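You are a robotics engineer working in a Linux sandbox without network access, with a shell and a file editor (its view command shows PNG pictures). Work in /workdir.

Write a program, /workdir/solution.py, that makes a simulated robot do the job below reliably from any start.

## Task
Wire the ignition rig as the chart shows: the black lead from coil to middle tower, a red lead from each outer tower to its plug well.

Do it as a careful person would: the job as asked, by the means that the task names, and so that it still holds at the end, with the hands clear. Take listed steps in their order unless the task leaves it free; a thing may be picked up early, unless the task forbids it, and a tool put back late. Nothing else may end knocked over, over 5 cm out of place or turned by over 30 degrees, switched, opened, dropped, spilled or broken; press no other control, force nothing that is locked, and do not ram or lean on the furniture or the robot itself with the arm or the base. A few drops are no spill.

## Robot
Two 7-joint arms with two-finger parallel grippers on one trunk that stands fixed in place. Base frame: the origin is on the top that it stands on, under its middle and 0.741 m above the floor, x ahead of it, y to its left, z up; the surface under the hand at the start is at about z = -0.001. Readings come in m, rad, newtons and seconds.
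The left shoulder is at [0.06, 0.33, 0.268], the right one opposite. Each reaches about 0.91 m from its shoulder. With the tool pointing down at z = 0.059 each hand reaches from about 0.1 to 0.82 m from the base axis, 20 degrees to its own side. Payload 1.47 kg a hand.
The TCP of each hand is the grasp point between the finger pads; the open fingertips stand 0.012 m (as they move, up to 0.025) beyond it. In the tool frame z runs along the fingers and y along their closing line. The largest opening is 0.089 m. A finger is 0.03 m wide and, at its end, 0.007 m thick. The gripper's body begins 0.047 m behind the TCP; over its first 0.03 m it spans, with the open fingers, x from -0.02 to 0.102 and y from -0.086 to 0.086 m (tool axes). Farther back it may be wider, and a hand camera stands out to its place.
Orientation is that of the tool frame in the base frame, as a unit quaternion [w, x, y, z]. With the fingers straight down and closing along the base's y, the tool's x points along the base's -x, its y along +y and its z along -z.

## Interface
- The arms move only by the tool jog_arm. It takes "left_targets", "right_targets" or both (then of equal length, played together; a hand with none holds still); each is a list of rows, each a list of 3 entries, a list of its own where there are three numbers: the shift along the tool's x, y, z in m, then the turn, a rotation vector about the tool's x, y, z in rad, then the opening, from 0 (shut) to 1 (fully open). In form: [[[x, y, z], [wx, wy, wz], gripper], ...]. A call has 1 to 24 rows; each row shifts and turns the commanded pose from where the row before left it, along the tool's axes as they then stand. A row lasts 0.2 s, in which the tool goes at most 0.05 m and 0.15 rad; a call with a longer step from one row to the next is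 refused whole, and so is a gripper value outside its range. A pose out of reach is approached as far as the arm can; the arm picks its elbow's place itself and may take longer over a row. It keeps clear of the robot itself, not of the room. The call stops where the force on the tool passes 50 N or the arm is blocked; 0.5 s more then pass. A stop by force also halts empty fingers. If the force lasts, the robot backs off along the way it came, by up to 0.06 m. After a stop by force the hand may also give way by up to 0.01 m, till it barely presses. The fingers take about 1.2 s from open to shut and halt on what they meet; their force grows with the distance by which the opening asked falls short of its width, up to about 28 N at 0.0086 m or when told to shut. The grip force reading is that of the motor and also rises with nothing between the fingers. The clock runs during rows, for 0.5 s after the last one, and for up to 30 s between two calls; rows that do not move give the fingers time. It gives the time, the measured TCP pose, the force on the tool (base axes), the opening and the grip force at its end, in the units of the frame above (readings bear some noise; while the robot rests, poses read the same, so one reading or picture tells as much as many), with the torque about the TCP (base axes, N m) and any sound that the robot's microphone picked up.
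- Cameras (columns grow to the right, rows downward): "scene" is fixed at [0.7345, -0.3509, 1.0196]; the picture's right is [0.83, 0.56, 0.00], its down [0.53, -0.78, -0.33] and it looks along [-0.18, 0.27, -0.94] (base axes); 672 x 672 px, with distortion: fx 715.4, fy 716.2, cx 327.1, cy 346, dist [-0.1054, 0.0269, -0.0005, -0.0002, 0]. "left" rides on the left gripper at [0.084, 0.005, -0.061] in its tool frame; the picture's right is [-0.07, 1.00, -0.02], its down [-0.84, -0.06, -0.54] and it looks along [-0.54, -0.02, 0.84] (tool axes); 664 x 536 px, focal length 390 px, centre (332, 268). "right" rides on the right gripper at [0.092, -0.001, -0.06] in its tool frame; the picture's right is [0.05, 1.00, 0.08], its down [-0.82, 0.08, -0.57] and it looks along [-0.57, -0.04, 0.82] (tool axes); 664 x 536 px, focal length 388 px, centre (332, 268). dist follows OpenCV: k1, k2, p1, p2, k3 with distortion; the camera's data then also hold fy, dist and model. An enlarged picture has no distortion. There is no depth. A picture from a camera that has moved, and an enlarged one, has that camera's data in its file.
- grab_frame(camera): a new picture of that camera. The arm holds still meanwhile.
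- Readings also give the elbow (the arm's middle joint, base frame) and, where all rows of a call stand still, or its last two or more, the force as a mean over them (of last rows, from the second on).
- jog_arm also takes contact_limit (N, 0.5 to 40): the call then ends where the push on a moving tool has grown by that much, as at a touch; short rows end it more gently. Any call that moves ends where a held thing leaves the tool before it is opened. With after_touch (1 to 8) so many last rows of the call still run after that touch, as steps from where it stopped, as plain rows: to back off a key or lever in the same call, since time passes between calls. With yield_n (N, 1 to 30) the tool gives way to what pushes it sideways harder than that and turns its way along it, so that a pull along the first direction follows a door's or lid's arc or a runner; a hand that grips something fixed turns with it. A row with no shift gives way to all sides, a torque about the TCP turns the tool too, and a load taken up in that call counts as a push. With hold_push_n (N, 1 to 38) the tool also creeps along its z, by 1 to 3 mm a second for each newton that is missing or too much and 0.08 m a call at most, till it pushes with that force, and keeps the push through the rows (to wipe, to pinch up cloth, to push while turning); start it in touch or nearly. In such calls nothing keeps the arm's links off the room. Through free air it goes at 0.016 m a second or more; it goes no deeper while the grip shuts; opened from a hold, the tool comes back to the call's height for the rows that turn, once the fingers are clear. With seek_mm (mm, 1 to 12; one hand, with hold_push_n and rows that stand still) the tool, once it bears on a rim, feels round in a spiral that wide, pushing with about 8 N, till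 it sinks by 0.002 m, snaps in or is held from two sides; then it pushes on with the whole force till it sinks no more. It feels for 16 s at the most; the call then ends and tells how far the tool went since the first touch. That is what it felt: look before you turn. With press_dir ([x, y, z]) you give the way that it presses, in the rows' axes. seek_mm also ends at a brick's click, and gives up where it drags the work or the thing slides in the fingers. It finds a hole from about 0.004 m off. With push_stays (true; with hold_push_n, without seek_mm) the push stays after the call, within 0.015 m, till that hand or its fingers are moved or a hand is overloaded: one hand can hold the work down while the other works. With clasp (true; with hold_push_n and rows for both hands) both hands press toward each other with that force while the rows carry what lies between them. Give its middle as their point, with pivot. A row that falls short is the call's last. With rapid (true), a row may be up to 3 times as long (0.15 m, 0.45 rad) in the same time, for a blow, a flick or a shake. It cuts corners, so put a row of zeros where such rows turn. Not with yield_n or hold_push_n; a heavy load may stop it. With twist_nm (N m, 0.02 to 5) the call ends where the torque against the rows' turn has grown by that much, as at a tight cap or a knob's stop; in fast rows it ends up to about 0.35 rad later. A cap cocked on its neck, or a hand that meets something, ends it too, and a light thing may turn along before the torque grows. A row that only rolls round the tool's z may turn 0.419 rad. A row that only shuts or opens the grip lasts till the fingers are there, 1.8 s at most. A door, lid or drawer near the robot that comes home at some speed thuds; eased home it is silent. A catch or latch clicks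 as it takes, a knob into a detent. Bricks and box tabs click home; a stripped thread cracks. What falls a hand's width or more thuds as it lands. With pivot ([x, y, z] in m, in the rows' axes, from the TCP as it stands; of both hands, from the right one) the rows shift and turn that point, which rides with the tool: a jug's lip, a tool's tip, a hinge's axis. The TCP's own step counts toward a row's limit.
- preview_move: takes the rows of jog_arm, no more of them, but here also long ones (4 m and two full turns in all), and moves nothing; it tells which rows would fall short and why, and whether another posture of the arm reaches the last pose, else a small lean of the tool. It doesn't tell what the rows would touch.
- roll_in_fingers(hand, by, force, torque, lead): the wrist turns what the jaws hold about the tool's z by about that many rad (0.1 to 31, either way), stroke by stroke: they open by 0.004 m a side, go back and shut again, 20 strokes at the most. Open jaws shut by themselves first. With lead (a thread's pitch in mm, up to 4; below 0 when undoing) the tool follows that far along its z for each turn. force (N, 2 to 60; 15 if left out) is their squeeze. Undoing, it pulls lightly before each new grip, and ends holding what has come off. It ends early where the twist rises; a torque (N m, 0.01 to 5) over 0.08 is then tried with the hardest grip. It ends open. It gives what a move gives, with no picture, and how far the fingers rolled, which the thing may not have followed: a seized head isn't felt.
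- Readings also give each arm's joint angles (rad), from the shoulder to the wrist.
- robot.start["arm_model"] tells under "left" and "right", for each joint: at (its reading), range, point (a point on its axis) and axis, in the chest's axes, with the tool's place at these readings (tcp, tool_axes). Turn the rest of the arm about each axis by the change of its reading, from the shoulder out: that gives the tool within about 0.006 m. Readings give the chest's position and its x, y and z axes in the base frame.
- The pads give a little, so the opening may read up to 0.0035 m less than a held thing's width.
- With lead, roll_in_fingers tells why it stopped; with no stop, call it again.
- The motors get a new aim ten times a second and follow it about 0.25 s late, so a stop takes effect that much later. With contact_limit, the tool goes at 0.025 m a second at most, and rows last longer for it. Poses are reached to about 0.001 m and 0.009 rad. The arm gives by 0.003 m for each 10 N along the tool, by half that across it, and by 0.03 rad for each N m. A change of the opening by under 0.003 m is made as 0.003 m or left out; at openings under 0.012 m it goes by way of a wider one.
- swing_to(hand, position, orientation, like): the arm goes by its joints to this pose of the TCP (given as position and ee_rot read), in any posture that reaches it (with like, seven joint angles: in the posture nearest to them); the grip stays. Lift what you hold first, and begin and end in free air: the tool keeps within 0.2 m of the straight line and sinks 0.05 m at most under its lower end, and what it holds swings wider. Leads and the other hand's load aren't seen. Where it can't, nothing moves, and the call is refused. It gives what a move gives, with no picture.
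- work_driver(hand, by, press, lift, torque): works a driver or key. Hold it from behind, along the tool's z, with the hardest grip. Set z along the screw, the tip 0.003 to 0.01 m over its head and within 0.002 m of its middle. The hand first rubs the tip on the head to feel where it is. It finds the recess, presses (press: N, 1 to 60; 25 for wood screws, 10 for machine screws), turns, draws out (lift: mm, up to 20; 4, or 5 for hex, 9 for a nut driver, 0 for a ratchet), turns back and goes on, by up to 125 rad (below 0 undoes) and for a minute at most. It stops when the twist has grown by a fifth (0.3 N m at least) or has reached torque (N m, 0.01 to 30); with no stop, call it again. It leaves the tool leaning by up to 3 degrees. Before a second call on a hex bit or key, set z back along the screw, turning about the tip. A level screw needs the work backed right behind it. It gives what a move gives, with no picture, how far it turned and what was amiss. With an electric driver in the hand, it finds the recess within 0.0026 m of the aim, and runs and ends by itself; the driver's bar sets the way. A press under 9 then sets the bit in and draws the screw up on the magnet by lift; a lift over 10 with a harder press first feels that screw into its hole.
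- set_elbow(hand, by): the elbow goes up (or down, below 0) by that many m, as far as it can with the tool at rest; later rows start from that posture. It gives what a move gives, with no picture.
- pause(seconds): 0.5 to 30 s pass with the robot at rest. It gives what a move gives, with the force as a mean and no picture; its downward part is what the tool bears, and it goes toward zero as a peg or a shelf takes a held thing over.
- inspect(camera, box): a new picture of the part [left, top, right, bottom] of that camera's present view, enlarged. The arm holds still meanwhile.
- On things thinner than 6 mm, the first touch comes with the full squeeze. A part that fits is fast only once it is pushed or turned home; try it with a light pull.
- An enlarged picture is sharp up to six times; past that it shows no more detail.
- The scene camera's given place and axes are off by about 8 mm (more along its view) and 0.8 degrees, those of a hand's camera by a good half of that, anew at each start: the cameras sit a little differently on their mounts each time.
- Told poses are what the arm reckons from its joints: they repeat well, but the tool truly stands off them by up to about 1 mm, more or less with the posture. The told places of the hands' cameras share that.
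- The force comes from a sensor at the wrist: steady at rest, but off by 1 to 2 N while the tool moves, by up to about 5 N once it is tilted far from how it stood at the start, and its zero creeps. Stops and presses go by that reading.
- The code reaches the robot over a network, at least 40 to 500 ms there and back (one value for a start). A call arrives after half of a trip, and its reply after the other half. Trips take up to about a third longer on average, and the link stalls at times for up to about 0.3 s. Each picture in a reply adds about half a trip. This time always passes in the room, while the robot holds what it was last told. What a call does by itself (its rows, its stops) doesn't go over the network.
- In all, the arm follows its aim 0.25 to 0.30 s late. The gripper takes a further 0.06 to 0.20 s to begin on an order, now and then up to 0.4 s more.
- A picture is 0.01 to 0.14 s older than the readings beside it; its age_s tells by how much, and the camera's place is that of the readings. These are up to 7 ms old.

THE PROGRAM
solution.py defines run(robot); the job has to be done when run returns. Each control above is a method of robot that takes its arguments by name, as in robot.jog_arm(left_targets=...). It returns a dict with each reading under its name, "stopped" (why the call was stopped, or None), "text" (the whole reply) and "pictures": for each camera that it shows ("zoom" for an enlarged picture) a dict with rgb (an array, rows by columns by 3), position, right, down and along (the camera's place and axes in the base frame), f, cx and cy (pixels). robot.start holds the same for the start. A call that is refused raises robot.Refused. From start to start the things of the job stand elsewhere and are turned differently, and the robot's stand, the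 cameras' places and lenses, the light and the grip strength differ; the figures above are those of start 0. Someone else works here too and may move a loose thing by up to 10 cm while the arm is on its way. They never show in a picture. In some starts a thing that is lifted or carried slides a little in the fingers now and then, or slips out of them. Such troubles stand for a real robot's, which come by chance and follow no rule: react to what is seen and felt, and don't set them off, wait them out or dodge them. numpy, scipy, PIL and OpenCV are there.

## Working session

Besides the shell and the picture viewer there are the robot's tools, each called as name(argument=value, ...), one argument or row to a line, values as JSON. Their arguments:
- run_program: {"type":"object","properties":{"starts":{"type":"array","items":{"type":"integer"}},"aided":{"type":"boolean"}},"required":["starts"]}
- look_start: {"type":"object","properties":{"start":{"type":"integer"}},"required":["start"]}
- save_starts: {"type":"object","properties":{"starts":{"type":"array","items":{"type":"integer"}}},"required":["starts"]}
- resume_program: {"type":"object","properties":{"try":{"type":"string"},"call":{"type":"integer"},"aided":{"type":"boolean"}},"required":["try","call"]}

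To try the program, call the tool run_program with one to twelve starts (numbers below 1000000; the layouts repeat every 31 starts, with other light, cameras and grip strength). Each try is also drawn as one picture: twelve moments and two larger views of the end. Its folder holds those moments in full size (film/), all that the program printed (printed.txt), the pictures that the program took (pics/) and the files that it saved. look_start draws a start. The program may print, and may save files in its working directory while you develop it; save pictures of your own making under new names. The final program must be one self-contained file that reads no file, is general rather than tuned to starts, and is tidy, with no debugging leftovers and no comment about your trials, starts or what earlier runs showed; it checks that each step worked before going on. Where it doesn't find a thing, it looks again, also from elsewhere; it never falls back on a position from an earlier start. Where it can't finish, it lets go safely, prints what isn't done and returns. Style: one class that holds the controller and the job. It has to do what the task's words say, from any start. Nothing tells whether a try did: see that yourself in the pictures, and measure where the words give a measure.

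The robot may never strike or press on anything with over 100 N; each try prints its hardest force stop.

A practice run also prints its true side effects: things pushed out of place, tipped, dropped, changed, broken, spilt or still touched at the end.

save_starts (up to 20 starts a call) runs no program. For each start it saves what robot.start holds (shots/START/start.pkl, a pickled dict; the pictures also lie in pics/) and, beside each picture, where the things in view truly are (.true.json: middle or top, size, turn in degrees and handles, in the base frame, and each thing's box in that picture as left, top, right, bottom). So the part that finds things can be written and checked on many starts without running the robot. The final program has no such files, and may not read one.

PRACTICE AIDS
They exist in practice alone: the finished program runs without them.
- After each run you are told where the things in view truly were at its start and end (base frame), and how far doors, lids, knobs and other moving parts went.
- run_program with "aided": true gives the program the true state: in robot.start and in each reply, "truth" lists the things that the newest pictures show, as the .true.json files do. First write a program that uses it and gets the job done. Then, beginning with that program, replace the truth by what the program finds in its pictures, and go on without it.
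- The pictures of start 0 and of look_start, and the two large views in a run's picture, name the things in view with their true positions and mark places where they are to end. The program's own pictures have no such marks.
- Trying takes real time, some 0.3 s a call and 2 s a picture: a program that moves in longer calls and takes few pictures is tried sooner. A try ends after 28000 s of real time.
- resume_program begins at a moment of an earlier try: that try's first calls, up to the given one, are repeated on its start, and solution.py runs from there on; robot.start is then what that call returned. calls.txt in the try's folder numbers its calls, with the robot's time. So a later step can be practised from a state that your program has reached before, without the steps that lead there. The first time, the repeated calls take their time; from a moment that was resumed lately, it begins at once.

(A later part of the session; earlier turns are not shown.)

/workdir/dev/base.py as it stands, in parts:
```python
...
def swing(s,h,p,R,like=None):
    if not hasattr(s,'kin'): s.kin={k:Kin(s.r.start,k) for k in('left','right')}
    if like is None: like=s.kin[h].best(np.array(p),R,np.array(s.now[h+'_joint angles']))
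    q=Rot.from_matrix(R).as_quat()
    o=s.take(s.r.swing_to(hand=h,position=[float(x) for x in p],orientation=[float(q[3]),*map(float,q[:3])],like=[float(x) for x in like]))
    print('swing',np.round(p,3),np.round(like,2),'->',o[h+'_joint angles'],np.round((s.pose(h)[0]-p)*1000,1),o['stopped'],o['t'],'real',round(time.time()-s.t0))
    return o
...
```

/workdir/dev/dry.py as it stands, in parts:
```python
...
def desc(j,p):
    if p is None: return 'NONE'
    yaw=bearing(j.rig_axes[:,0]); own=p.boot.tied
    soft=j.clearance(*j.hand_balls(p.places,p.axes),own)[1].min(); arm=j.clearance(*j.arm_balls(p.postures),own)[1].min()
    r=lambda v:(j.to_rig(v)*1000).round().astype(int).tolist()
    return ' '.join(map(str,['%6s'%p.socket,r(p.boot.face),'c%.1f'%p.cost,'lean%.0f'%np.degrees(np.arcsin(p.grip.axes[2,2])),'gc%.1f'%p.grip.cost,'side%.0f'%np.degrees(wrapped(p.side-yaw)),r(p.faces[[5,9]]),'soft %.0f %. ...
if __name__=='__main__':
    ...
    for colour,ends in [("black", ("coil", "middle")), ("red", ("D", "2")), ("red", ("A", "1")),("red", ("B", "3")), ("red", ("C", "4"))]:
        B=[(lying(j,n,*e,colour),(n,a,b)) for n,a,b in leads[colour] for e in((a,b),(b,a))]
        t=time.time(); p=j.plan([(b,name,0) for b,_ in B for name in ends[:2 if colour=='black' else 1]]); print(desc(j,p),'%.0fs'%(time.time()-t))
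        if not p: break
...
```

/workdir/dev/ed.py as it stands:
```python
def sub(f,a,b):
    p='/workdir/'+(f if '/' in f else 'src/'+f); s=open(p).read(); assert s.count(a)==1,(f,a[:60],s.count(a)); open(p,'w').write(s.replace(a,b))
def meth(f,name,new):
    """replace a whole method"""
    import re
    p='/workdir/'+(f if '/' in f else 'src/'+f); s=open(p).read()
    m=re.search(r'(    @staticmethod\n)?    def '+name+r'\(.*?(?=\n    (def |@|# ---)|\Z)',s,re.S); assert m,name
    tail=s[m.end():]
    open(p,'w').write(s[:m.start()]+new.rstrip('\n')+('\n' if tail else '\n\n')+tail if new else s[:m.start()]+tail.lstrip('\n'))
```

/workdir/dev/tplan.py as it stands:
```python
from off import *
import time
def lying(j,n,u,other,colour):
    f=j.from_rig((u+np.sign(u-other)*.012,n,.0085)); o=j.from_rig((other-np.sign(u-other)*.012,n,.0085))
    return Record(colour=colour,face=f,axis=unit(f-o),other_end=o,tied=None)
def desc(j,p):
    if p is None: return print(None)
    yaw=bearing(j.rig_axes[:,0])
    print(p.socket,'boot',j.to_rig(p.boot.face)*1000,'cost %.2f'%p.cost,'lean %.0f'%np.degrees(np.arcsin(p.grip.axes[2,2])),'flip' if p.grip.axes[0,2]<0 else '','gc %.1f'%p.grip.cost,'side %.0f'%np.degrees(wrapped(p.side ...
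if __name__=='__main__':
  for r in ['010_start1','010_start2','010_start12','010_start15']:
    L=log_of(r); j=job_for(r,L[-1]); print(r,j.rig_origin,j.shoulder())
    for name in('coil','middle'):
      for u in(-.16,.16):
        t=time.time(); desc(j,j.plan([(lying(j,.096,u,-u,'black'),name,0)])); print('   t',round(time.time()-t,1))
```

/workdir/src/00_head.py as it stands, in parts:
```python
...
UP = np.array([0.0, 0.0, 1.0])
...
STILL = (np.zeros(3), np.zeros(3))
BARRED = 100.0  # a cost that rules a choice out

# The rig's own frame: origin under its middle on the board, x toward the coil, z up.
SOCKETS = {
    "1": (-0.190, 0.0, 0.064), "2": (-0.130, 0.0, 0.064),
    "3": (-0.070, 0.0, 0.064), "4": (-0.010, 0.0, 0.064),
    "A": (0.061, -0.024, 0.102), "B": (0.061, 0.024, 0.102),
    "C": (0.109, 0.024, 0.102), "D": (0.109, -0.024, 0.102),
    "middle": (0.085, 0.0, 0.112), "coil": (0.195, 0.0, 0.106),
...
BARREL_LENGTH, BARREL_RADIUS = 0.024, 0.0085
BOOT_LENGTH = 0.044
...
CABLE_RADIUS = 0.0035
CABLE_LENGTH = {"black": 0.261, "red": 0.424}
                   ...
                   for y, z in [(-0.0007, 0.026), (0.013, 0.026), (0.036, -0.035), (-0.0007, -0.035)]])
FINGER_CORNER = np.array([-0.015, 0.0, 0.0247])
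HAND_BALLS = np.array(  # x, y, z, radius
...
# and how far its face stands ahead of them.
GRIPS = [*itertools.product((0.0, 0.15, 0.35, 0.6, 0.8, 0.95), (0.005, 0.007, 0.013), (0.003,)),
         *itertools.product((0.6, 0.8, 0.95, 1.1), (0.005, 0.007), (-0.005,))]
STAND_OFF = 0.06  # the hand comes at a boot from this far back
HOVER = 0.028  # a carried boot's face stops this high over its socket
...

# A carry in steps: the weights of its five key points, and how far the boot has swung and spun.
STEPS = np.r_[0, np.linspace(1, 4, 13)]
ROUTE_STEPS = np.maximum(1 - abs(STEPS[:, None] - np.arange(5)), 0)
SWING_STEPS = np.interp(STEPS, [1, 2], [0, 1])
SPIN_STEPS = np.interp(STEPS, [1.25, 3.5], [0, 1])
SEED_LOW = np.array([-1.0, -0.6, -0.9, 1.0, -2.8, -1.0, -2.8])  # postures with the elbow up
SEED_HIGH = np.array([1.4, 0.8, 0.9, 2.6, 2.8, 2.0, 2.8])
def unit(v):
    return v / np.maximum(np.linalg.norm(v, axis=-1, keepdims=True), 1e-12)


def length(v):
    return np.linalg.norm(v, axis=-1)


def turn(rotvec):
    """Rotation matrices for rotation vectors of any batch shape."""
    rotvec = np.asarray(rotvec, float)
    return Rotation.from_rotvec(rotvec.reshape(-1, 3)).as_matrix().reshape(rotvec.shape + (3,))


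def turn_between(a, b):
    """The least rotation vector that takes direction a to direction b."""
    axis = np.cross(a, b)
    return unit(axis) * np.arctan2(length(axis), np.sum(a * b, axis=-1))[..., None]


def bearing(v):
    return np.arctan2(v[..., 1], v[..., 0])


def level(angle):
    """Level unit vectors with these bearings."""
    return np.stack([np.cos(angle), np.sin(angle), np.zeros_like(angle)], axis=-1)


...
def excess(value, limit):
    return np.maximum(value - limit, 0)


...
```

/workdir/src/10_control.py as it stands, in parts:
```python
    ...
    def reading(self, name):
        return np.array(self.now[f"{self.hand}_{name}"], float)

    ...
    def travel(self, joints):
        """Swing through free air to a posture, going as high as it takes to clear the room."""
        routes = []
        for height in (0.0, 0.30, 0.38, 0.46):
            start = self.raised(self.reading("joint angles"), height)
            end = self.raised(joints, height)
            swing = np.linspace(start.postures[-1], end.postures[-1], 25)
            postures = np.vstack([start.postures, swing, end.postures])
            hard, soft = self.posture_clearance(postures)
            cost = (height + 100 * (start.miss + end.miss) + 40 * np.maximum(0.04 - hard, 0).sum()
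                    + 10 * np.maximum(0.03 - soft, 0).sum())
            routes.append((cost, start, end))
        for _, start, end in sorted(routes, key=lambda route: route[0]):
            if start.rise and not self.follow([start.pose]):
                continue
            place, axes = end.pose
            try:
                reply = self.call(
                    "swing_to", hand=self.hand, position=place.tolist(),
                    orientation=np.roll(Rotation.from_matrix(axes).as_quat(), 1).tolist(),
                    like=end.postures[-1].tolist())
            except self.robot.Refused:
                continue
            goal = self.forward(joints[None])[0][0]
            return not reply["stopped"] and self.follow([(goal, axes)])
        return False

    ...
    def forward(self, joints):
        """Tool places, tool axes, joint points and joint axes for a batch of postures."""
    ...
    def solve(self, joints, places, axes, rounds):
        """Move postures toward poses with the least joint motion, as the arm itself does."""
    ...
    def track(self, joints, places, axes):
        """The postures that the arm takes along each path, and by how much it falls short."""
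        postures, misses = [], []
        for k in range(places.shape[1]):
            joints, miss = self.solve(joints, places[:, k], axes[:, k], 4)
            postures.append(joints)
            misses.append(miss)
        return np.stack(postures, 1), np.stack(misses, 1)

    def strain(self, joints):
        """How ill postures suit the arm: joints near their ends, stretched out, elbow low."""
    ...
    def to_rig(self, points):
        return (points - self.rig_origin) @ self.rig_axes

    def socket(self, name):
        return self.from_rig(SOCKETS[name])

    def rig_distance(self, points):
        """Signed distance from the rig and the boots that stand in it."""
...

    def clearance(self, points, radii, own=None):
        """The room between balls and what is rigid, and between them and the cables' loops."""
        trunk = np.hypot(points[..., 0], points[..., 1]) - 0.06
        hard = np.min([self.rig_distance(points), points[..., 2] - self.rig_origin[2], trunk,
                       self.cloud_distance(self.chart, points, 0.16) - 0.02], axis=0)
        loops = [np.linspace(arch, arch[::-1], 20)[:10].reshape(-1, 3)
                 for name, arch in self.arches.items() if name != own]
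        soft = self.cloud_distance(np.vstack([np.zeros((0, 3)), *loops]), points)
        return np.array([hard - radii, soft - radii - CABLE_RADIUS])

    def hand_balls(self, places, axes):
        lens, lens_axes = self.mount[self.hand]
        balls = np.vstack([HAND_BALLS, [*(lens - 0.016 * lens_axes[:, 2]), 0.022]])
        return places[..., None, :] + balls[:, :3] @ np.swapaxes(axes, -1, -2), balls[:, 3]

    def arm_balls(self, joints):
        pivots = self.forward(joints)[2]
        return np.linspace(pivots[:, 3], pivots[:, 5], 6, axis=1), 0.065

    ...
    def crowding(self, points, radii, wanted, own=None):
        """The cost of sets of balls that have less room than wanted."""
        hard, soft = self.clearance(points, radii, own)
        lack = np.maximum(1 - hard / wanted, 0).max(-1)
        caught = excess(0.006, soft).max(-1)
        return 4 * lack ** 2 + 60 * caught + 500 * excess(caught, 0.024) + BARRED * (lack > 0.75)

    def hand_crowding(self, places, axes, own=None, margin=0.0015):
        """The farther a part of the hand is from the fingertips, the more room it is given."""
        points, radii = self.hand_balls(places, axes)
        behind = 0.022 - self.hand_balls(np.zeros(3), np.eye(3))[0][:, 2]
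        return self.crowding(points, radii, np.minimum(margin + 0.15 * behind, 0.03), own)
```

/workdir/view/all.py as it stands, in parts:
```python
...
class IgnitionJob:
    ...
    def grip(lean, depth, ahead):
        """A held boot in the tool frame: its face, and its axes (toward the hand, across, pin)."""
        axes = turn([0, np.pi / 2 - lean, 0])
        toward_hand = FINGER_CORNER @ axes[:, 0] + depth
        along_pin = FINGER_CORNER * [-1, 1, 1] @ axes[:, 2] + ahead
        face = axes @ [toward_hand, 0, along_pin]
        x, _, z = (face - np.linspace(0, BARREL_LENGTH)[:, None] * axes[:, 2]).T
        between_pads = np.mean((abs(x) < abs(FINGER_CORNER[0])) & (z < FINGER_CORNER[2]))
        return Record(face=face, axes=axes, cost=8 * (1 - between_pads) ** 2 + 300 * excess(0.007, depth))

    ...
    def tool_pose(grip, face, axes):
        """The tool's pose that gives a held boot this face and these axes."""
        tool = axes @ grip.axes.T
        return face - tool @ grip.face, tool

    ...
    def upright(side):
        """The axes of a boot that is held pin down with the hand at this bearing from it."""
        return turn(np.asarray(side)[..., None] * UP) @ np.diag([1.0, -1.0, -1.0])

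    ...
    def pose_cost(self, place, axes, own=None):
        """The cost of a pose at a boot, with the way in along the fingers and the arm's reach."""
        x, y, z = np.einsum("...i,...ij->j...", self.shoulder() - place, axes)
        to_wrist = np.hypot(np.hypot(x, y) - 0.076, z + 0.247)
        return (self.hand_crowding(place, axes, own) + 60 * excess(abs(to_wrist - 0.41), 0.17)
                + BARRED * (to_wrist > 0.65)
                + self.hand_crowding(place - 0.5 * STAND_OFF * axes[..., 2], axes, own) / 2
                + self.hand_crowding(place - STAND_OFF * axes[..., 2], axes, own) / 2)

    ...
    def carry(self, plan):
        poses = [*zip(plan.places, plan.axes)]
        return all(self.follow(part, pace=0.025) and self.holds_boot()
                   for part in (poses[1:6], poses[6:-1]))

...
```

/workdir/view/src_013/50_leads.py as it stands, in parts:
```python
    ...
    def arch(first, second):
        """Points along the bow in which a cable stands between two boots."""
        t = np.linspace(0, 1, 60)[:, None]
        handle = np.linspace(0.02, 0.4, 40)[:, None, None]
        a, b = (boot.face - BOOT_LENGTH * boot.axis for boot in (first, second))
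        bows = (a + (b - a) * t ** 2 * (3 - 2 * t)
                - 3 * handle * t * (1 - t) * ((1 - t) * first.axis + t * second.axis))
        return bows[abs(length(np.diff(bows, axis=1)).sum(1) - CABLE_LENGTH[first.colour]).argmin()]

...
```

```bash
cd /workdir; cat > src/60_plan.py <<'E'
    # ---------------------------------------------------------------- planning

    @staticmethod
    def grip(lean, depth, ahead):
        """A held boot in the tool frame: its face, and its axes (toward the hand, across, pin)."""
        axes = turn(np.multiply.outer(np.pi / 2 - lean, [0, 1, 0]))
        toward, pin = axes[..., 0], axes[..., 2]
        face = (toward * (toward @ FINGER_CORNER + depth)[..., None]
                + pin * (pin @ abs(FINGER_CORNER) + ahead)[..., None])
        x, _, z = np.moveaxis(face - np.multiply.outer(np.linspace(0, BARREL_LENGTH), pin), -1, 0)
        between_pads = np.mean((abs(x) < abs(FINGER_CORNER[0])) & (z < FINGER_CORNER[2]), axis=0)
        return Record(face=face, axes=axes, cost=6 * (1 - between_pads) ** 2 + 500 * excess(0.007, depth))

    @staticmethod
    def tool_pose(grip, face, axes):
        """The tool's pose that gives a held boot this face and these axes."""
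        tool = axes @ np.swapaxes(grip.axes, -1, -2)
        return face - (tool @ grip.face[..., None])[..., 0], tool

    @staticmethod
    def upright(side):
        """The axes of a boot that is held pin down with the hand at this bearing from it."""
        return turn(np.multiply.outer(side, UP)) @ np.diag([1.0, -1.0, -1.0])

    def shoulder(self):
        return self.forward(self.reading("joint angles")[None])[2][0, 1]

    def pose_cost(self, place, axes, own=None):
        """The cost of a pose at a boot, with the way in along the fingers and the arm's reach."""
        x, y, z = np.einsum("...i,...ij->j...", self.shoulder() - place, axes)
        to_wrist = np.hypot(np.hypot(x, y) - 0.076, z + 0.247)
        return (self.hand_crowding(place, axes, own) + 40 * excess(abs(to_wrist - 0.41), 0.18)
                + self.hand_crowding(place - 0.5 * STAND_OFF * axes[..., 2], axes, own) / 2
                + self.hand_crowding(place - STAND_OFF * axes[..., 2], axes, own) / 2)

    def cable_cost(self, lead, end, faces, swing):
        """What carries do to a lead: a cost, its bearing from the held boot, where its end lands."""
        spans = CABLE_LENGTH[lead.colour] + 2 * BOOT_LENGTH - 0.12 * swing
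        bearings, cost = [], 0
        for face, span, swung in zip(faces.transpose(1, 0, 2), spans.T, swing.T):
            gap = (face - end) * [1, 1, 0]
            if lead.tied:
                cost += 100 * excess(length(face - end), span - 0.05) + 20 * excess(0.1, length(gap))
            else:
                most = np.sqrt(np.maximum(span ** 2 - (face - end)[:, 2] ** 2, 0.1 ** 2))
                kept = np.clip(length(gap), np.minimum(0.17 + 0.3 * excess(0.7, swung), most), most)
                end = end + gap - unit(gap) * kept[:, None]
            bearings.append(bearing(-gap))
        if not lead.tied:
            x, y, _ = self.to_rig(end).T
            cost += (40 * excess(0.13, y) + 15 * excess(abs(x), 0.2) + 15 * excess(length(gap), 0.24)
                     + 15 * excess(abs(length((end - self.shoulder())[:, :2]) - 0.53), 0.13))
        return cost + (8 if lead.tied else 30) * excess(faces[..., 2].max(1), 0.17), np.unwrap(np.transpose(bearings)), end

    def drafts(self, choices, count):
        """Random plans, each a row of numbers, round the grips that suit both ends of the carry."""
        rolls = np.radians(np.r_[np.arange(-180, 180, 15), -6, 6])
        sides = np.radians(np.arange(0, 360, 15)) + bearing(self.rig_axes[:, 0])
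        grips = self.grip(*GRIPS.T[..., None])
        put = {name: self.pose_cost(*self.tool_pose(grips, self.socket(name), self.upright(sides)), boot.tied)
               for boot, name in choices}
        costs = []
        for boot, name in choices:
            held = turn(turn_between(-UP, boot.axis)) @ self.upright(bearing(boot.axis) + rolls)
            take = self.pose_cost(*self.tool_pose(grips, boot.face, held)) + grips.cost
            costs.append(take[:, :, None] + put[name][:, None])
        odds = np.exp((np.min(costs) - np.ravel(costs)) / 1.5)
        drafts = []
        for drawn in self.random.choice(len(odds), count, p=odds / odds.sum()):
            which, grip, roll, side = np.unravel_index(drawn, np.shape(costs))
            boot, goal = choices[which][0], self.socket(choices[which][1])
            haul, rise = self.random.uniform([-0.14, 0.045], [0.0 if boot.tied else 0.16, 0.1])
            first = boot.face + haul * unit(boot.face - boot.other_end) + self.random.normal(0, 0.02, 3)
            ways = np.array([first, (first + goal) / 2 + self.random.normal(0, 0.06, 3)])
            ways[:, 2] = max(goal[2] + rise, boot.face[2] + 0.025)
            turned = np.sort(self.random.uniform(0, [1.5, 1.2], (2, 2)), axis=0)
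            drafts.append([which, *GRIPS[grip], rolls[roll], sides[side], rise,
                           *np.hstack([ways, turned]).flat, *self.random.uniform(SEED_LOW, SEED_HIGH)])
        return np.array(drafts)

    def unfold(self, choices, drafts, refused):
        """The poses and postures that drafts stand for, and their costs."""
        drafts = np.clip(drafts, DRAFT[:, 0], DRAFT[:, 1])
        lead, (roll, side, rise) = choices[0][0], drafts[:, 4:7].T
        face, axis, end, goal = np.stack([(boot.face, boot.axis, boot.other_end, self.socket(name))
                                          for boot, name in choices], 1)[:, drafts[:, 0].astype(int)]
        keys = np.zeros((len(drafts), 7, 5))
        keys[:, :2, :3] = np.stack([face, face + 0.025 * UP], 1)
        keys[:, 2:4], keys[:, 4:, 3:] = drafts[:, 7:17].reshape(-1, 2, 5), 1
        keys[:, 4:, :3] = np.stack([goal + 0.04 * level(side) + np.outer(rise, UP), goal + HOVER * UP, goal], 1)
        faces, (swing, share) = ROUTE_STEPS @ keys[..., :3], (ROUTE_STEPS @ keys[..., 3:]).transpose(2, 0, 1)
        cost, cable, landing = self.cable_cost(lead, end, faces, swing)

        # The hand spins about the boot the way that never takes it across the boot's own cable.
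        first = (bearing(axis) + roll - cable[:, 0]) % (2 * np.pi)
        swept = cable - cable[:, :1]
        spin = share * ((side - cable[:, -1]) % (2 * np.pi) - first + swept[:, -1])[:, None]
        cost += 5 * excess(abs(first[:, None] + spin - swept - np.pi).max(1), 1.6) ** 2
        cost += 0.08 * (spin - 2 * swept)[:, -1] ** 2
        held = (turn(spin[..., None] * UP) @ turn((1 - swing[..., None]) * turn_between(-UP, axis)[:, None])
                @ self.upright(bearing(axis) + roll)[:, None])
        grip = self.grip(*drafts[:, 1:4].T[..., None])
        places, axes = self.tool_pose(grip, faces, held)
        body = faces[:, 3:-3, None] + held[:, 3:-3, None, :, 2] * np.linspace(0.008, -0.1, 7)[:, None]
        strides = length(np.diff([faces, places - 0.2 * axes[..., 2], places + 0.1 * axes[..., 0]], axis=2))
        cost += (grip.cost[:, 0] + (strides + 100 * excess(strides, 0.065)).sum((0, 2))
                 + self.pose_cost(places[:, 0], axes[:, 0])
                 + self.pose_cost(places[:, -1], axes[:, -1], lead.tied)
                 + self.hand_crowding(places[:, 2:-3], axes[:, 2:-3], lead.tied, 0.015).max(1)
                 + self.hand_crowding(places[:, -3:-1], axes[:, -3:-1], lead.tied).max(1)
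                 + self.crowding(body, BARREL_RADIUS, 0.015, lead.tied).max(1))

        ready, miss = self.solve(drafts[:, 17:], places[:, 0] - STAND_OFF * axes[:, 0, :, 2], axes[:, 0], 16)
        drafts[:, 17:] = ready
        postures, misses = self.track(ready, places, axes)
        flat = postures.reshape(-1, 7)
        toil = (self.strain(flat) + self.crowding(*self.arm_balls(flat), 0.04, lead.tied)).reshape(misses.shape)
        cost += (toil.max(1) + toil[:, -1] + 6 * excess(abs(np.diff(postures, axis=1)).max((1, 2)), 0.45)
                 + 300 * np.sqrt(excess(np.maximum(miss, misses.max(1)), 0.001)))
        for other in refused:
            cost += 10 * (abs(postures - other.postures).max((1, 2)) < 0.7)
        return Record(draft=drafts, cost=cost, places=places, axes=axes, ready=ready, postures=postures,
                      side=side, landing=landing)

    def plan(self, choices, refused=()):
        """The best way to do one of the (boot, socket) choices, unlike those that the arm refused.

        The best of many random drafts are varied, and fewer of them kept from round to round."""
        plans = self.unfold(choices, self.drafts(choices, 1000), refused)
        drafts, costs = plans.draft, plans.cost
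        for kept in (80, 80, 60, 40, 40, 24, 24, 12, 12, 12, 6, 6, 6, 3, 3, 3):
            drafts = drafts[np.argsort(costs)[:kept], None]
            shape = (kept, 240 // kept, len(DRAFT))
            change = DRAFT[:, 2] * self.random.normal(size=shape) * (self.random.random(shape) < 0.25)
            change[:, 0] = 0
            plans = self.unfold(choices, (drafts + change).reshape(240, -1), refused)
            best = plans.cost.reshape(kept, -1).argmin(1) + shape[1] * np.arange(kept)
            drafts, costs = plans.draft[best], plans.cost[best]
            if costs.min() < 4.5:
                break
        plan = Record(**{key: value[plans.cost.argmin()] for key, value in vars(plans).items()})
        plan.boot, plan.socket = choices[int(plan.draft[0])]
        plan.grip = self.grip(*plan.draft[1:4])
        return plan

E
cd dev; python - <<'E'
from ed import *
sub('00_head.py','''# A carry in steps: the weights of its five key points, and how far the boot has swung and spun.
STEPS = np.r_[0, np.linspace(1, 4, 13)]
ROUTE_STEPS = np.maximum(1 - abs(STEPS[:, None] - np.arange(5)), 0)
SWING_STEPS = np.interp(STEPS, [1, 2], [0, 1])
SPIN_STEPS = np.interp(STEPS, [1.25, 3.5], [0, 1])
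''','''# The numbers that make a plan, each with its least and greatest value and its usual change.
DRAFT = np.array(
    [(0, 99, 0), (0.0, 1.1, 0.12), (0.004, 0.014, 0.0012), (-0.006, 0.006, 0.002)]  # choice, grip
    + [(-9, 9, 0.1), (-9, 12, 0.15), (0.035, 0.2, 0.02)]  # hand at boot, at socket; last height
    + 2 * [(-2, 2, 0.04), (-2, 2, 0.04), (0.09, 0.4, 0.025), (0, 1, 0.2), (0, 1, 0.2)]  # way points
    + 7 * [(-4, 4, 0.35)])  # the first posture
# A carry in steps, as weights of its key points: where the boot is, how far it has swung and spun.
ROUTE_STEPS = np.maximum(1 - abs(np.r_[0, np.linspace(1, 4, 16), 4.5, 5, 6][:, None] - np.arange(7)), 0)
''')
sub('00_head.py','''GRIPS = [*itertools.product((0.0, 0.15, 0.35, 0.6, 0.8, 0.95), (0.005, 0.007, 0.013), (0.003,)),
         *itertools.product((0.6, 0.8, 0.95, 1.1), (0.005, 0.007), (-0.005,))]''','''GRIPS = np.array([*itertools.product((0.1, 0.35, 0.6, 0.8, 1.0), (0.005, 0.007, 0.013), (0.003,)),
                  *itertools.product((0.6, 0.8, 1.0), (0.005, 0.007), (-0.005,))])''')
sub('00_head.py','BARRED = 100.0  # a cost that rules a choice out\n','')
sub('10_control.py','''        lack = np.maximum(1 - hard / wanted, 0).max(-1)
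        caught = excess(0.006, soft).max(-1)
        return 4 * lack ** 2 + 60 * caught + 500 * excess(caught, 0.024) + BARRED * (lack > 0.75)
''','''        lack, caught = excess(1, hard / wanted).max(-1), excess(0.006, soft).max(-1)
        return 3 * lack + 60 * np.log1p(excess(lack, 0.5)) + 60 * caught + 500 * excess(caught, 0.022)
''')
sub('10_control.py','places[:, k], axes[:, k], 4)','places[:, k], axes[:, k], 4)')
sub('dev/dry.py','(b,name,0)','(b,name)')
sub('dev/dry.py',"[0],0)]","[0])]")
sub('dev/dry.py',"'lean%.0f'%np.degrees(np.arcsin(p.grip.axes[2,2])),'gc%.1f'%p.grip.cost,","'g%.0f/%.1f/%.0f'%(np.degrees(p.draft[1]),*p.draft[2:4]*1e3),'r%.0f'%np.degrees(p.draft[4]),")
sub('dev/dry.py',"r(p.faces[[5,9]])","[r(w[:3])+np.round(w[3:],1).tolist() for w in p.draft[7:17].reshape(2,5)]")
E
export OMP_NUM_THREADS=1 OPENBLAS_NUM_THREADS=1; (python dry.py 0 12 > ../view/a.txt 2>&1 &  python dry.py 2 9 > ../view/b.txt 2>&1; wait); cat ../view/a.txt ../view/b.txt
```

```text
== 0 right [ 0.56  -0.209  0.008] 6.0
middle [172,96,8] c4.1 g6/6.0/3 r-0 side-105 [[91,161,173,0.1,0.5],[181,73,176,0.6,1.0]] soft 64 51 [-50,103] 3s
  coil [-74,121,120] c4.2 g40/11.4/-4 r15 side115 [[15,116,142,0.8,0.8],[82,151,127,1.0,0.6]] soft 64 51 
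     D [-337,123,8] c4.5 g49/7.1/-3 r-0 side-128 [[-342,118,142,0.3,0.1],[-121,19,121,0.9,0.6]] soft 7 51 [113,146] 6s
     2 [113,146,14] c2.6 g32/13.0/1 r30 side112 [[87,110,119,1.0,0.2],[-15,97,119,1.0,0.3]] soft 64 51 
     A [-337,177,8] c6.0 g31/6.5/-6 r0 side-141 [[-400,104,82,0.2,0.4],[-235,-37,139,0.6,0.7]] soft -5 51 [80,169] 7s
     1 [80,169,14] c3.0 g34/13.0/3 r30 side120 [[50,95,121,0.9,0.2],[-57,113,121,1.0,0.5]] soft 34 51 
     B [-167,150,8] c4.1 g15/6.0/-6 r-2 side133 [[-278,94,165,0.5,0.8],[-63,98,169,0.5,1.0]] soft 22 51 [174,152] 7s
     3 [174,152,14] c4.5 g34/14.0/2 r59 side99 [[97,118,82,1.0,0.2],[31,161,132,0.6,0.3]] soft -4 37 
     C [-167,204,8] c6.1 g19/6.4/-6 r0 side112 [[-100,77,155,0.6,0.9],[-117,18,155,1.0,1.0]] soft 7 51 [224,170] 10s
     4 [224,170,14] c4.6 g39/14.0/2 r68 side101 [[56,144,82,0.3,0.7],[27,85,101,0.7,0.4]] soft -5 51 
== 12 right [ 0.536 -0.35   0.008] -10.0
middle [172,96,8] c3.9 g6/4.7/1 r0 side-108 [[144,114,186,0.4,0.9],[239,68,186,0.7,1.0]] soft 64 51 [-7,143] 2s
  coil [-23,168,120] c3.2 g27/13.0/3 r15 side105 [[32,106,161,1.0,0.2],[150,122,161,1.0,1.0]] soft 64 51 
     D [-337,123,8] c4.4 g34/7.0/-3 r0 side-116 [[-304,91,132,0.5,0.0],[-127,50,164,0.7,0.7]] soft 7 51 [139,143] 5s
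     2 [139,143,14] c3.0 g34/13.0/3 r15 side105 [[113,125,128,0.9,0.6],[-18,53,123,1.0,0.8]] soft 64 51 
     A [337,150,8] c4.5 g51/7.0/-3 r-0 side-82 [[378,22,161,0.0,0.2],[178,-107,162,0.6,0.4]] soft -2 25 [-97,138] 9s
     1 [-97,138,14] c1.9 g31/14.0/3 r-6 side75 [[-26,95,130,0.7,0.2],[-58,46,106,1.0,0.2]] soft 21 51 
     B [-337,177,8] c3.9 g57/7.0/-5 r0 side142 [[-316,163,172,0.1,0.3],[-34,63,172,0.9,0.8]] soft 8 34 [157,177] 5s
     3 [157,177,14] c4.3 g34/14.0/3 r57 side105 [[139,205,99,0.3,0.1],[38,133,124,0.4,0.1]] soft -6 51 
     C [-167,204,8] c5.4 g17/6.8/-5 r0 side112 [[-92,127,82,0.6,0.6],[-127,46,137,1.0,1.0]] soft 8 51 [223,172] 10s
     4 [223,172,14] c4.5 g36/14.0/2 r58 side102 [[82,146,84,0.5,0.4],[-38,69,136,0.6,0.7]] soft -5 51 
== 2 left [0.53  0.209 0.008] 176.0
middle [-172,96,8] c4.3 g6/5.0/3 r-4 side-78 [[-132,3,161,0.3,0.6],[-116,45,137,0.7,0.9]] soft 64 51 [165,150] 2s
  coil [179,176,120] c1.8 g6/7.8/3 r-6 side90 [[165,156,164,0.6,0.3],[103,126,164,1.0,0.4]] soft 64 51 
     D [-167,204,8] c4.0 g58/7.0/-5 r0 side-116 [[-275,232,138,0.3,0.0],[-28,66,167,0.9,0.3]] soft 12 8 [184,209] 3s
     2 [182,205,14] c3.1 g32/14.0/3 r17 side75 [[120,86,121,1.0,1.0],[-43,66,121,1.0,1.0]] soft 59 51 
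     A [-167,150,8] c4.4 g60/6.4/-6 r-1 side-113 [[-297,76,92,0.3,0.3],[-181,-31,156,0.8,0.9]] soft -2 5 [168,136] 7s
     1 [168,136,14] c4.3 g34/13.0/3 r16 side72 [[113,117,123,0.2,0.2],[3,48,143,0.1,0.8]] soft 19 51 
     B [167,123,8] c4.3 g46/7.0/-5 r0 side75 [[336,160,164,0.1,0.2],[143,94,171,0.5,0.7]] soft 14 20 [-143,131] 3s
     3 [-143,131,14] c2.8 g58/13.0/2 r-60 side89 [[-109,172,120,0.5,0.1],[-77,42,120,0.9,0.6]] soft -2 25 
     C [167,177,8] c4.2 g57/7.0/-5 r0 side75 [[165,152,186,0.5,0.3],[241,49,186,1.0,0.9]] soft 13 8 [-95,144] 6s
     4 [-95,144,14] c2.6 g34/12.6/2 r-59 side105 [[-102,137,152,0.1,0.2],[-71,105,152,0.6,0.4]] soft -6 51 
== 9 left [0.565 0.315 0.008] 180.0
middle [172,96,8] c4.4 g6/5.5/3 r1 side62 [[281,92,149,0.0,0.7],[245,6,144,0.9,1.0]] soft 64 51 [-41,125] 3s
  coil [-57,141,120] c2.9 g57/13.0/0 r60 side75 [[9,138,160,0.4,0.3],[145,141,164,1.0,0.8]] soft 64 51 
     D [-167,150,8] c4.3 g53/7.2/-3 r0 side-128 [[-320,31,147,0.0,0.6],[-23,39,162,0.5,1.0]] soft 8 17 [175,133] 4s
     2 [175,133,14] c3.2 g57/13.0/3 r6 side-90 [[184,149,119,0.4,0.4],[-25,80,119,0.5,0.7]] soft 49 51 
     A [-167,204,8] c4.6 g34/7.0/-6 r0 side-135 [[-288,52,86,0.1,0.6],[-200,-81,116,0.3,1.0]] soft -4 33 [182,175] 7s
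     1 [182,175,14] c3.9 g34/13.0/3 r0 side69 [[86,165,140,0.4,0.5],[-83,63,140,1.0,0.9]] soft 16 51 
     B [167,177,8] c4.3 g25/6.4/-6 r0 side62 [[317,122,134,0.3,0.7],[237,136,143,0.6,0.9]] soft 11 -3 [-145,165] 4s
     3 [-137,160,14] c2.7 g42/13.0/2 r-60 side90 [[-84,148,111,0.3,0.7],[-104,55,111,1.0,1.0]] soft -2 51 
     C [167,123,8] c4.5 g21/5.0/-6 r6 side53 [[113,178,82,0.4,0.8],[209,122,166,1.0,1.0]] soft 6 51 [-150,129] 8s
     4 [-113,114,14] c2.7 g34/13.0/3 r-60 side90 [[-32,102,111,0.9,0.1],[-2,49,111,1.0,0.9]] soft -8 51 
```

```bash
cd /workdir/dev; python - <<'E'
from ed import *
sub('60_plan.py','''        toward, pin = axes[..., 0], axes[..., 2]
''','''        toward, pin = axes[..., 0], axes[..., 2]
        beside_tower = excess(FINGER_WIDTH * np.sin(lean), depth + 0.007)
        ahead = np.maximum(ahead, 0.003 - beside_tower / np.tan(lean))
''')
sub('00_head.py','(0.0, 1.1, 0.12)','(0.02, 1.05, 0.12)')
sub('00_head.py','(0.09, 0.4, 0.025)','(0.11, 0.4, 0.025)')
sub('00_head.py','FINGER_CORNER = np.array([-0.015, 0.0, 0.0247])','FINGER_WIDTH = 0.03\nFINGER_CORNER = np.array([-FINGER_WIDTH / 2, 0.0, 0.0247])')
meth('60_plan.py','cable_cost','''    def cable_cost(self, lead, end, faces, swing, side):
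        """What carries do to a lead: a cost, and where its other end is at each step."""
        spans = CABLE_LENGTH[lead.colour] + 2 * BOOT_LENGTH - 0.12 * swing
        from_outside = (level(side) @ self.rig_axes)[:, 1] < 0.35
        if lead.tied:
            gaps = faces - end[:, None]
            cost = (100 * excess(length(gaps), spans - 0.05) + 10 * excess(0.1, length(gaps[..., :2]))).sum(1)
            return cost + 4 * from_outside * (lead.colour == "red"), faces - gaps
        ends = []
        for face, span, swung in zip(faces.transpose(1, 0, 2), spans.T, swing.T):
            gap = (face - end) * [1, 1, 0]
            most = np.sqrt(np.maximum(span ** 2 - (face - end)[:, 2] ** 2, 0.1 ** 2))
            kept = np.clip(length(gap), np.minimum(0.17 + 0.45 * excess(0.7, swung), most), most)
            end = end + gap - unit(gap) * kept[:, None]
            ends.append(end)
        ends = np.stack(ends, 1)
        cost = 15 * excess(length(gap), 0.24) + 30 * excess(faces[..., 2].max(1), 0.17)
        # The short lead's end leaves the board, and may go round with the hand.
        for landing in [end, faces[:, -1] - 0.2 * level(side)][:2 if lead.colour == "black" else 1]:
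            x, y, _ = self.to_rig(landing).T
            cost += (25 * excess(0.15, y) + 15 * excess(abs(x), 0.18)
                     + 15 * excess(abs(length((landing - self.shoulder())[:, :2]) - 0.53), 0.13))
        if self.plugged:  # a cable that is led round the standing ones has to slide over them
            (x, y, _), (end_x, end_y, _) = (np.moveaxis(self.to_rig(points), -1, 0) for points in (faces, ends))
            crossing = x + (end_x - x) * excess(0, y) / np.maximum(end_y - y, 0.01)
            taken = [SOCKETS[name][0] for name in self.plugged]
            wrap = np.minimum(crossing - min(taken) - 0.035, max(taken) + 0.02 - crossing)
            cost += 100 * from_outside * (excess(wrap, 0) * (y < 0)).max(1)
        return cost, ends
''')
sub('60_plan.py','''        cost, cable, landing = self.cable_cost(lead, end, faces, swing)
''','''        cost, ends = self.cable_cost(lead, end, faces, swing, side)
        cable = np.unwrap(bearing(ends - faces))
''')
sub('60_plan.py','landing=landing)','landing=ends[:, -1])')
sub('60_plan.py','self.pose_cost(places[:, -1], axes[:, -1], lead.tied)','self.pose_cost(places[:, -1] - 0.002 * UP, axes[:, -1], lead.tied)')
sub('60_plan.py','''            if costs.min() < 4.5:
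                break
''','')
sub('00_head.py','(0.005, 0.007, 0.013), (0.003,))','(0.005, 0.007, 0.013), (0.004,))')
E
export OMP_NUM_THREADS=1 OPENBLAS_NUM_THREADS=1; (python -m cProfile -o ../view/p.prof dry.py 0 12 > ../view/a.txt 2>&1 &  python dry.py 2 9 > ../view/b.txt 2>&1; wait); cat ../view/a.txt ../view/b.txt; python -c "
import pstats; pstats.Stats('../view/p.prof').sort_stats('tottime').print_stats(7)" | tail -11 | cut -c1-130
```

```text
== 0 right [ 0.56  -0.209  0.008] 6.0
middle [172,96,8] c3.8 g6/6.3/3 r-0 side-91 [[100,151,168,0.4,0.9],[165,103,155,0.5,1.0]] soft 64 51 [-57,93] 4s
  coil [-83,109,120] c3.7 g27/13.5/-2 r25 side115 [[-5,112,131,0.0,0.7],[143,114,167,1.0,0.5]] soft 64 51 
     D [-337,123,8] c4.5 g46/6.9/-4 r-0 side-126 [[-357,133,102,0.3,0.5],[-90,74,155,0.8,0.7]] soft 8 51 [118,146] 7s
     2 [118,146,14] c2.1 g29/14.0/4 r18 side137 [[36,85,102,0.7,0.6],[-45,63,107,1.0,0.8]] soft 64 51 
     A [-337,177,8] c8.4 g43/6.8/-5 r0 side135 [[-290,175,109,0.1,0.1],[-77,185,147,0.6,0.0]] soft -12 35 [167,177] 8s
     1 [167,177,14] c2.9 g29/14.0/4 r49 side123 [[-8,98,102,0.9,0.3],[-73,76,102,0.9,0.7]] soft 34 51 
     B [-167,150,8] c3.7 g10/6.4/4 r0 side137 [[-287,156,141,0.3,0.5],[-81,92,148,0.6,1.0]] soft 21 51 [172,153] 11s
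     3 [172,153,14] c4.3 g33/14.0/4 r55 side103 [[51,134,102,0.9,0.4],[-86,48,108,1.0,1.0]] soft -5 43 
     C [-167,204,8] c7.0 g12/6.4/0 r0 side113 [[-164,125,154,0.7,0.6],[21,117,152,0.9,0.5]] soft 8 51 [230,192] 10s
     4 [230,192,14] c5.2 g41/14.0/4 r71 side101 [[111,133,103,0.7,0.2],[74,130,124,0.9,0.0]] soft -6 51 
== 12 right [ 0.536 -0.35   0.008] -10.0
middle [172,96,8] c2.6 g8/6.2/1 r1 side-102 [[170,158,147,0.4,0.8],[247,50,156,0.7,1.0]] soft 64 51 [0,147] 5s
  coil [-15,173,120] c2.4 g17/9.0/0 r57 side109 [[83,116,179,0.5,0.1],[150,82,169,0.7,0.4]] soft 64 51 
     D [-337,123,8] c4.7 g41/6.7/-5 r-1 side-135 [[-317,96,112,0.3,0.6],[-52,17,106,0.8,1.0]] soft 6 51 [150,141] 7s
     2 [150,141,14] c2.2 g28/14.0/4 r24 side132 [[56,91,102,0.7,0.4],[-56,59,102,0.9,0.3]] soft 64 51 
     A [-337,177,8] c7.6 g40/7.0/-5 r0 side137 [[-241,131,137,0.4,0.6],[-66,94,133,0.6,0.6]] soft -12 35 [167,177] 10s
     1 [167,177,14] c2.7 g27/14.0/4 r41 side125 [[66,132,103,0.6,0.9],[-21,98,102,0.7,1.0]] soft 34 51 
     B [-167,150,8] c3.4 g7/6.2/3 r0 side137 [[-242,205,143,0.6,0.2],[-84,132,157,0.6,0.2]] soft 21 51 [179,161] 11s
     3 [179,161,14] c4.1 g30/13.8/4 r51 side102 [[110,133,102,0.4,0.2],[-6,117,107,0.5,0.0]] soft -4 51 
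     C [337,204,8] c5.2 g60/7.0/-3 r0 side75 [[222,221,102,0.4,0.0],[112,133,165,0.8,0.9]] soft 12 16 [-167,204] 12s
     4 [-92,155,14] c1.7 g27/13.5/4 r-45 side106 [[-48,80,102,0.9,0.4],[-26,70,102,1.0,1.0]] soft -5 51 
== 2 left [0.53  0.209 0.008] 176.0
middle [-172,96,8] c3.2 g6/4.4/2 r-6 side-90 [[-119,57,124,0.4,0.8],[-68,4,160,0.9,0.9]] soft 64 51 [157,154] 4s
  coil [169,181,120] c1.1 g26/13.3/-2 r65 side91 [[175,129,147,0.4,0.3],[191,76,157,0.9,0.5]] soft 64 51 
     D [-167,204,8] c3.3 g58/7.0/-4 r0 side-127 [[-269,190,161,0.3,0.0],[5,65,157,0.8,0.0]] soft 10 51 [179,201] 6s
     2 [179,201,14] c2.2 g27/14.0/4 r-32 side81 [[17,116,102,0.8,0.0],[-47,70,102,1.0,1.0]] soft 64 51 
     A [167,123,8] c18.3 g32/4.1/-4 r10 side131 [[284,90,165,0.3,0.4],[89,79,164,0.7,0.6]] soft -10 51 [-166,116] 9s
     1 [-143,102,14] c1.5 g30/14.0/5 r-56 side71 [[-149,50,102,0.5,0.0],[-167,46,116,0.7,0.5]] soft 18 45 
     B [167,177,8] c2.8 g8/6.2/3 r1 side47 [[328,105,158,0.2,0.5],[189,94,148,0.6,0.7]] soft 10 51 [-137,161] 9s
     3 [-136,161,14] c2.1 g33/14.0/4 r-59 side95 [[-59,94,102,1.0,0.9],[-76,46,102,1.0,1.0]] soft -5 51 
     C [337,150,8] c2.9 g60/6.7/-5 r1 side51 [[330,165,102,0.6,0.2],[234,158,148,0.7,0.6]] soft 8 17 [-105,151] 10s
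     4 [-97,147,14] c1.8 g29/14.0/4 r-53 side105 [[-54,67,102,1.0,0.2],[-46,53,120,1.0,0.7]] soft -5 37 
== 9 left [0.565 0.315 0.008] 180.0
middle [-172,96,8] c3.5 g9/4.5/3 r-6 side-70 [[-132,48,125,0.1,0.5],[-114,-1,153,0.7,1.0]] soft 64 51 [149,157] 5s
  coil [161,185,120] c1.2 g25/13.4/2 r62 side78 [[187,107,152,0.4,0.1],[203,62,155,0.6,0.6]] soft 64 51 
     D [-167,150,8] c3.7 g55/7.0/-5 r0 side-128 [[-317,150,148,0.1,0.0],[-111,-24,148,0.4,0.4]] soft 9 13 [166,150] 6s
     2 [166,150,14] c2.3 g29/14.0/4 r-27 side83 [[-2,88,102,1.0,0.2],[-54,51,102,0.8,0.5]] soft 64 51 
     A [-167,204,8] c18.3 g59/6.8/-6 r-1 side-111 [[-300,106,102,0.1,0.3],[-189,-65,142,0.5,0.8]] soft -2 47 [162,176] 7s
     1 [162,176,14] c2.8 g28/14.0/4 r-29 side71 [[74,92,106,0.9,0.5],[-109,45,123,1.0,1.0]] soft 18 51 
     B [167,177,8] c3.3 g60/7.0/-6 r0 side54 [[353,199,149,0.2,0.2],[254,161,163,0.4,0.7]] soft 10 18 [-120,182] 6s
     3 [-120,182,14] c2.0 g30/14.0/4 r-50 side98 [[-98,128,110,0.3,0.0],[-88,67,109,0.6,0.5]] soft -5 46 
     C [167,123,8] c3.6 g13/6.6/3 r0 side57 [[216,152,153,0.3,0.4],[297,93,102,0.7,1.0]] soft 5 6 [-116,124] 10s
     4 [-110,121,14] c1.9 g31/14.0/4 r-52 side104 [[-90,81,102,0.2,0.9],[-22,49,102,0.8,0.6]] soft -5 51 

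   ncalls  tottime  percall  cumtime  percall filename:lineno(function)
     7576   72.640    0.010   73.358    0.010 /workdir/view/all.py:343(cloud_distance)
     3788   37.542    0.010   42.578    0.011 /workdir/view/all.py:331(rig_distance)
    34340   15.813    0.000   25.844    0.001 /workdir/view/all.py:255(forward)
     7140    8.534    0.001   37.703    0.005 /workdir/view/all.py:269(solve)
   554501    6.159    0.000    6.159    0.000 {method 'reduce' of 'numpy.ufunc' objects}
   242321    4.569    0.000    4.766    0.000 /workdir/view/all.py:99(turn)
```

```bash
cd /workdir/dev; python - <<'E'
from ed import *
meth('10_control.py','cloud_distance','''    @staticmethod
    def cloud_distance(cloud, points, limit):
        distance = np.full(points.shape[:-1], limit)
        if len(cloud):
            near = ((points > cloud.min(0) - limit) & (points < cloud.max(0) + limit)).all(-1)
            distance[near] = cKDTree(cloud).query(points[near], eps=0.05, distance_upper_bound=limit)[0]
        return np.minimum(distance, limit)
''')
meth('10_control.py','clearance','''    def clearance(self, points, radii, own=None):
        """The room between balls and what is rigid, and between them and the cables' loops."""
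        limit = np.max(radii) + 0.04
        trunk = np.hypot(points[..., 0], points[..., 1]) - 0.06
        chart = self.cloud_distance(self.chart, points, limit + 0.03) - 0.02
        _, across, height = np.moveaxis(self.to_rig(points), -1, 0)
        hard = np.min([height, trunk, chart], axis=0)
        near = np.maximum(abs(across) - 0.11, height - 0.21) < radii
        hard[near] = np.minimum(hard[near], self.rig_distance(points[near]))
        loops = [np.linspace(arch, arch[::-1], 14)[:7].reshape(-1, 3)
                 for name, arch in self.arches.items() if name != own]
        soft = self.cloud_distance(np.vstack([np.zeros((0, 3)), *loops]), points, limit)
        return np.array([hard - radii, soft - radii - CABLE_RADIUS])
''')
sub('50_leads.py','np.linspace(0, 1, 60)','np.linspace(0, 1, 36)')
sub('dev/dry.py',"        B=[(lying","        if colour=='red' and ends[0] in os.environ.get('REV',''): ends=ends[::-1]\n        B=[(lying")
E
export OMP_NUM_THREADS=1 OPENBLAS_NUM_THREADS=1 REV=ABC; (python dry.py 0 1 > ../view/a.txt 2>&1 &  python dry.py 2 9 > ../view/b.txt 2>&1; wait); cat ../view/a.txt ../view/b.txt | grep -v -E '^ *(middle|coil|D|2) '
```

```text
== 0 right [ 0.56  -0.209  0.008] 6.0
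     1 [-337,177,8] c5.0 g60/6.6/4 r-1 side123 [[-308,168,126,0.3,0.2],[-341,48,158,0.9,1.0]] soft 36 37 [26,154] 4s
     A [5,139,14] c6.9 g60/8.6/-4 r-4 side-91 [[-98,53,262,0.9,0.4],[-80,-46,272,0.9,0.4]] soft -1 37 
     3 [-167,150,8] c6.0 g59/6.7/4 r-1 side111 [[-158,169,127,0.6,0.1],[-225,76,162,1.0,1.0]] soft -2 7 [130,139] 5s
     B [127,137,14] c1.2 g60/8.2/-4 r78 side90 [[80,94,108,0.6,0.9],[64,71,134,0.9,1.0]] soft 17 22 
     4 [-167,204,8] c7.2 g32/7.0/4 r0 side117 [[-128,133,102,0.6,0.2],[-241,47,142,0.7,1.0]] soft -5 37 [150,163] 5s
     C [150,163,14] c1.3 g60/8.7/-6 r70 side92 [[123,107,102,0.7,0.4],[115,78,116,1.0,0.7]] soft 15 30 
== 1 right [ 0.545 -0.263  0.008] 2.0
     1 [-167,150,8] c5.8 g60/6.6/4 r-0 side108 [[-167,185,102,0.7,0.1],[-274,90,159,1.0,1.0]] soft 36 6 [84,143] 4s
     A [23,111,14] c6.8 g60/10.6/-6 r-4 side-89 [[-14,98,175,0.7,0.3],[108,-15,291,0.7,1.0]] soft 0 6 
     3 [-337,123,8] c6.2 g25/7.0/4 r0 side119 [[-373,192,129,0.0,0.4],[-200,124,103,0.4,0.9]] soft -2 37 [120,127] 5s
     B [120,127,14] c1.2 g60/7.4/-6 r61 side79 [[91,81,103,0.6,0.5],[85,81,121,0.8,0.7]] soft 16 37 
     4 [-167,204,8] c6.6 g26/6.9/4 r0 side121 [[-148,203,132,0.5,0.5],[-169,26,154,1.0,1.0]] soft -4 37 [165,171] 5s
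     C [162,168,14] c1.3 g60/7.8/-4 r71 side86 [[146,109,102,0.8,0.2],[126,94,102,0.9,0.6]] soft 15 26 
== 2 left [0.53  0.209 0.008] 176.0
     1 [-167,150,8] c6.4 g60/7.0/4 r0 side-83 [[-326,135,147,0.2,0.1],[-196,-25,155,0.4,0.7]] soft 22 9 [134,145] 4s
     A [29,98,14] c8.2 g56/7.6/-4 r14 side-74 [[-2,94,215,0.6,0.9],[69,74,197,0.7,1.0]] soft -13 37 
     3 [167,177,8] c6.8 g57/7.0/4 r0 side55 [[175,150,115,0.3,0.2],[212,63,161,0.6,0.7]] soft -2 10 [-190,159] 5s
     B [-190,159,14] c2.7 g60/9.2/-4 r-27 side61 [[-17,103,102,0.4,0.3],[-3,96,102,0.5,1.0]] soft 10 37 
     4 [-337,123,8] c7.3 g52/7.0/3 r0 side114 [[-279,195,102,0.1,0.3],[-112,116,102,0.6,0.3]] soft -5 37 [167,123] 5s
     C [167,123,14] c0.8 g20/10.3/1 r24 side68 [[142,82,102,0.6,0.7],[132,63,151,1.0,1.0]] soft 6 37 
== 9 left [0.565 0.315 0.008] 180.0
     1 [-167,150,8] c7.2 g60/6.8/4 r0 side-72 [[-214,177,138,0.3,0.2],[-182,67,126,0.6,0.8]] soft 10 13 [149,120] 4s
     A [36,80,14] c8.7 g57/8.3/-5 r30 side-78 [[-62,58,158,0.4,0.2],[-43,-80,236,0.8,0.7]] soft -12 37 
     3 [-337,177,8] c6.9 g60/6.9/4 r0 side113 [[-246,199,120,0.3,0.2],[-150,134,116,0.7,0.9]] soft -2 20 [167,177] 4s
     B [122,144,14] c0.8 g27/13.9/1 r42 side71 [[110,104,102,0.7,0.0],[103,102,104,0.6,0.6]] soft 8 37 
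     4 [-337,123,8] c7.7 g55/6.8/3 r1 side116 [[-332,132,102,0.2,0.1],[-101,101,119,0.8,0.6]] soft -7 24 [142,123] 5s
     C [142,123,14] c0.9 g21/10.9/3 r12 side72 [[109,78,102,0.7,0.2],[112,71,141,1.0,0.7]] soft 6 37 
```

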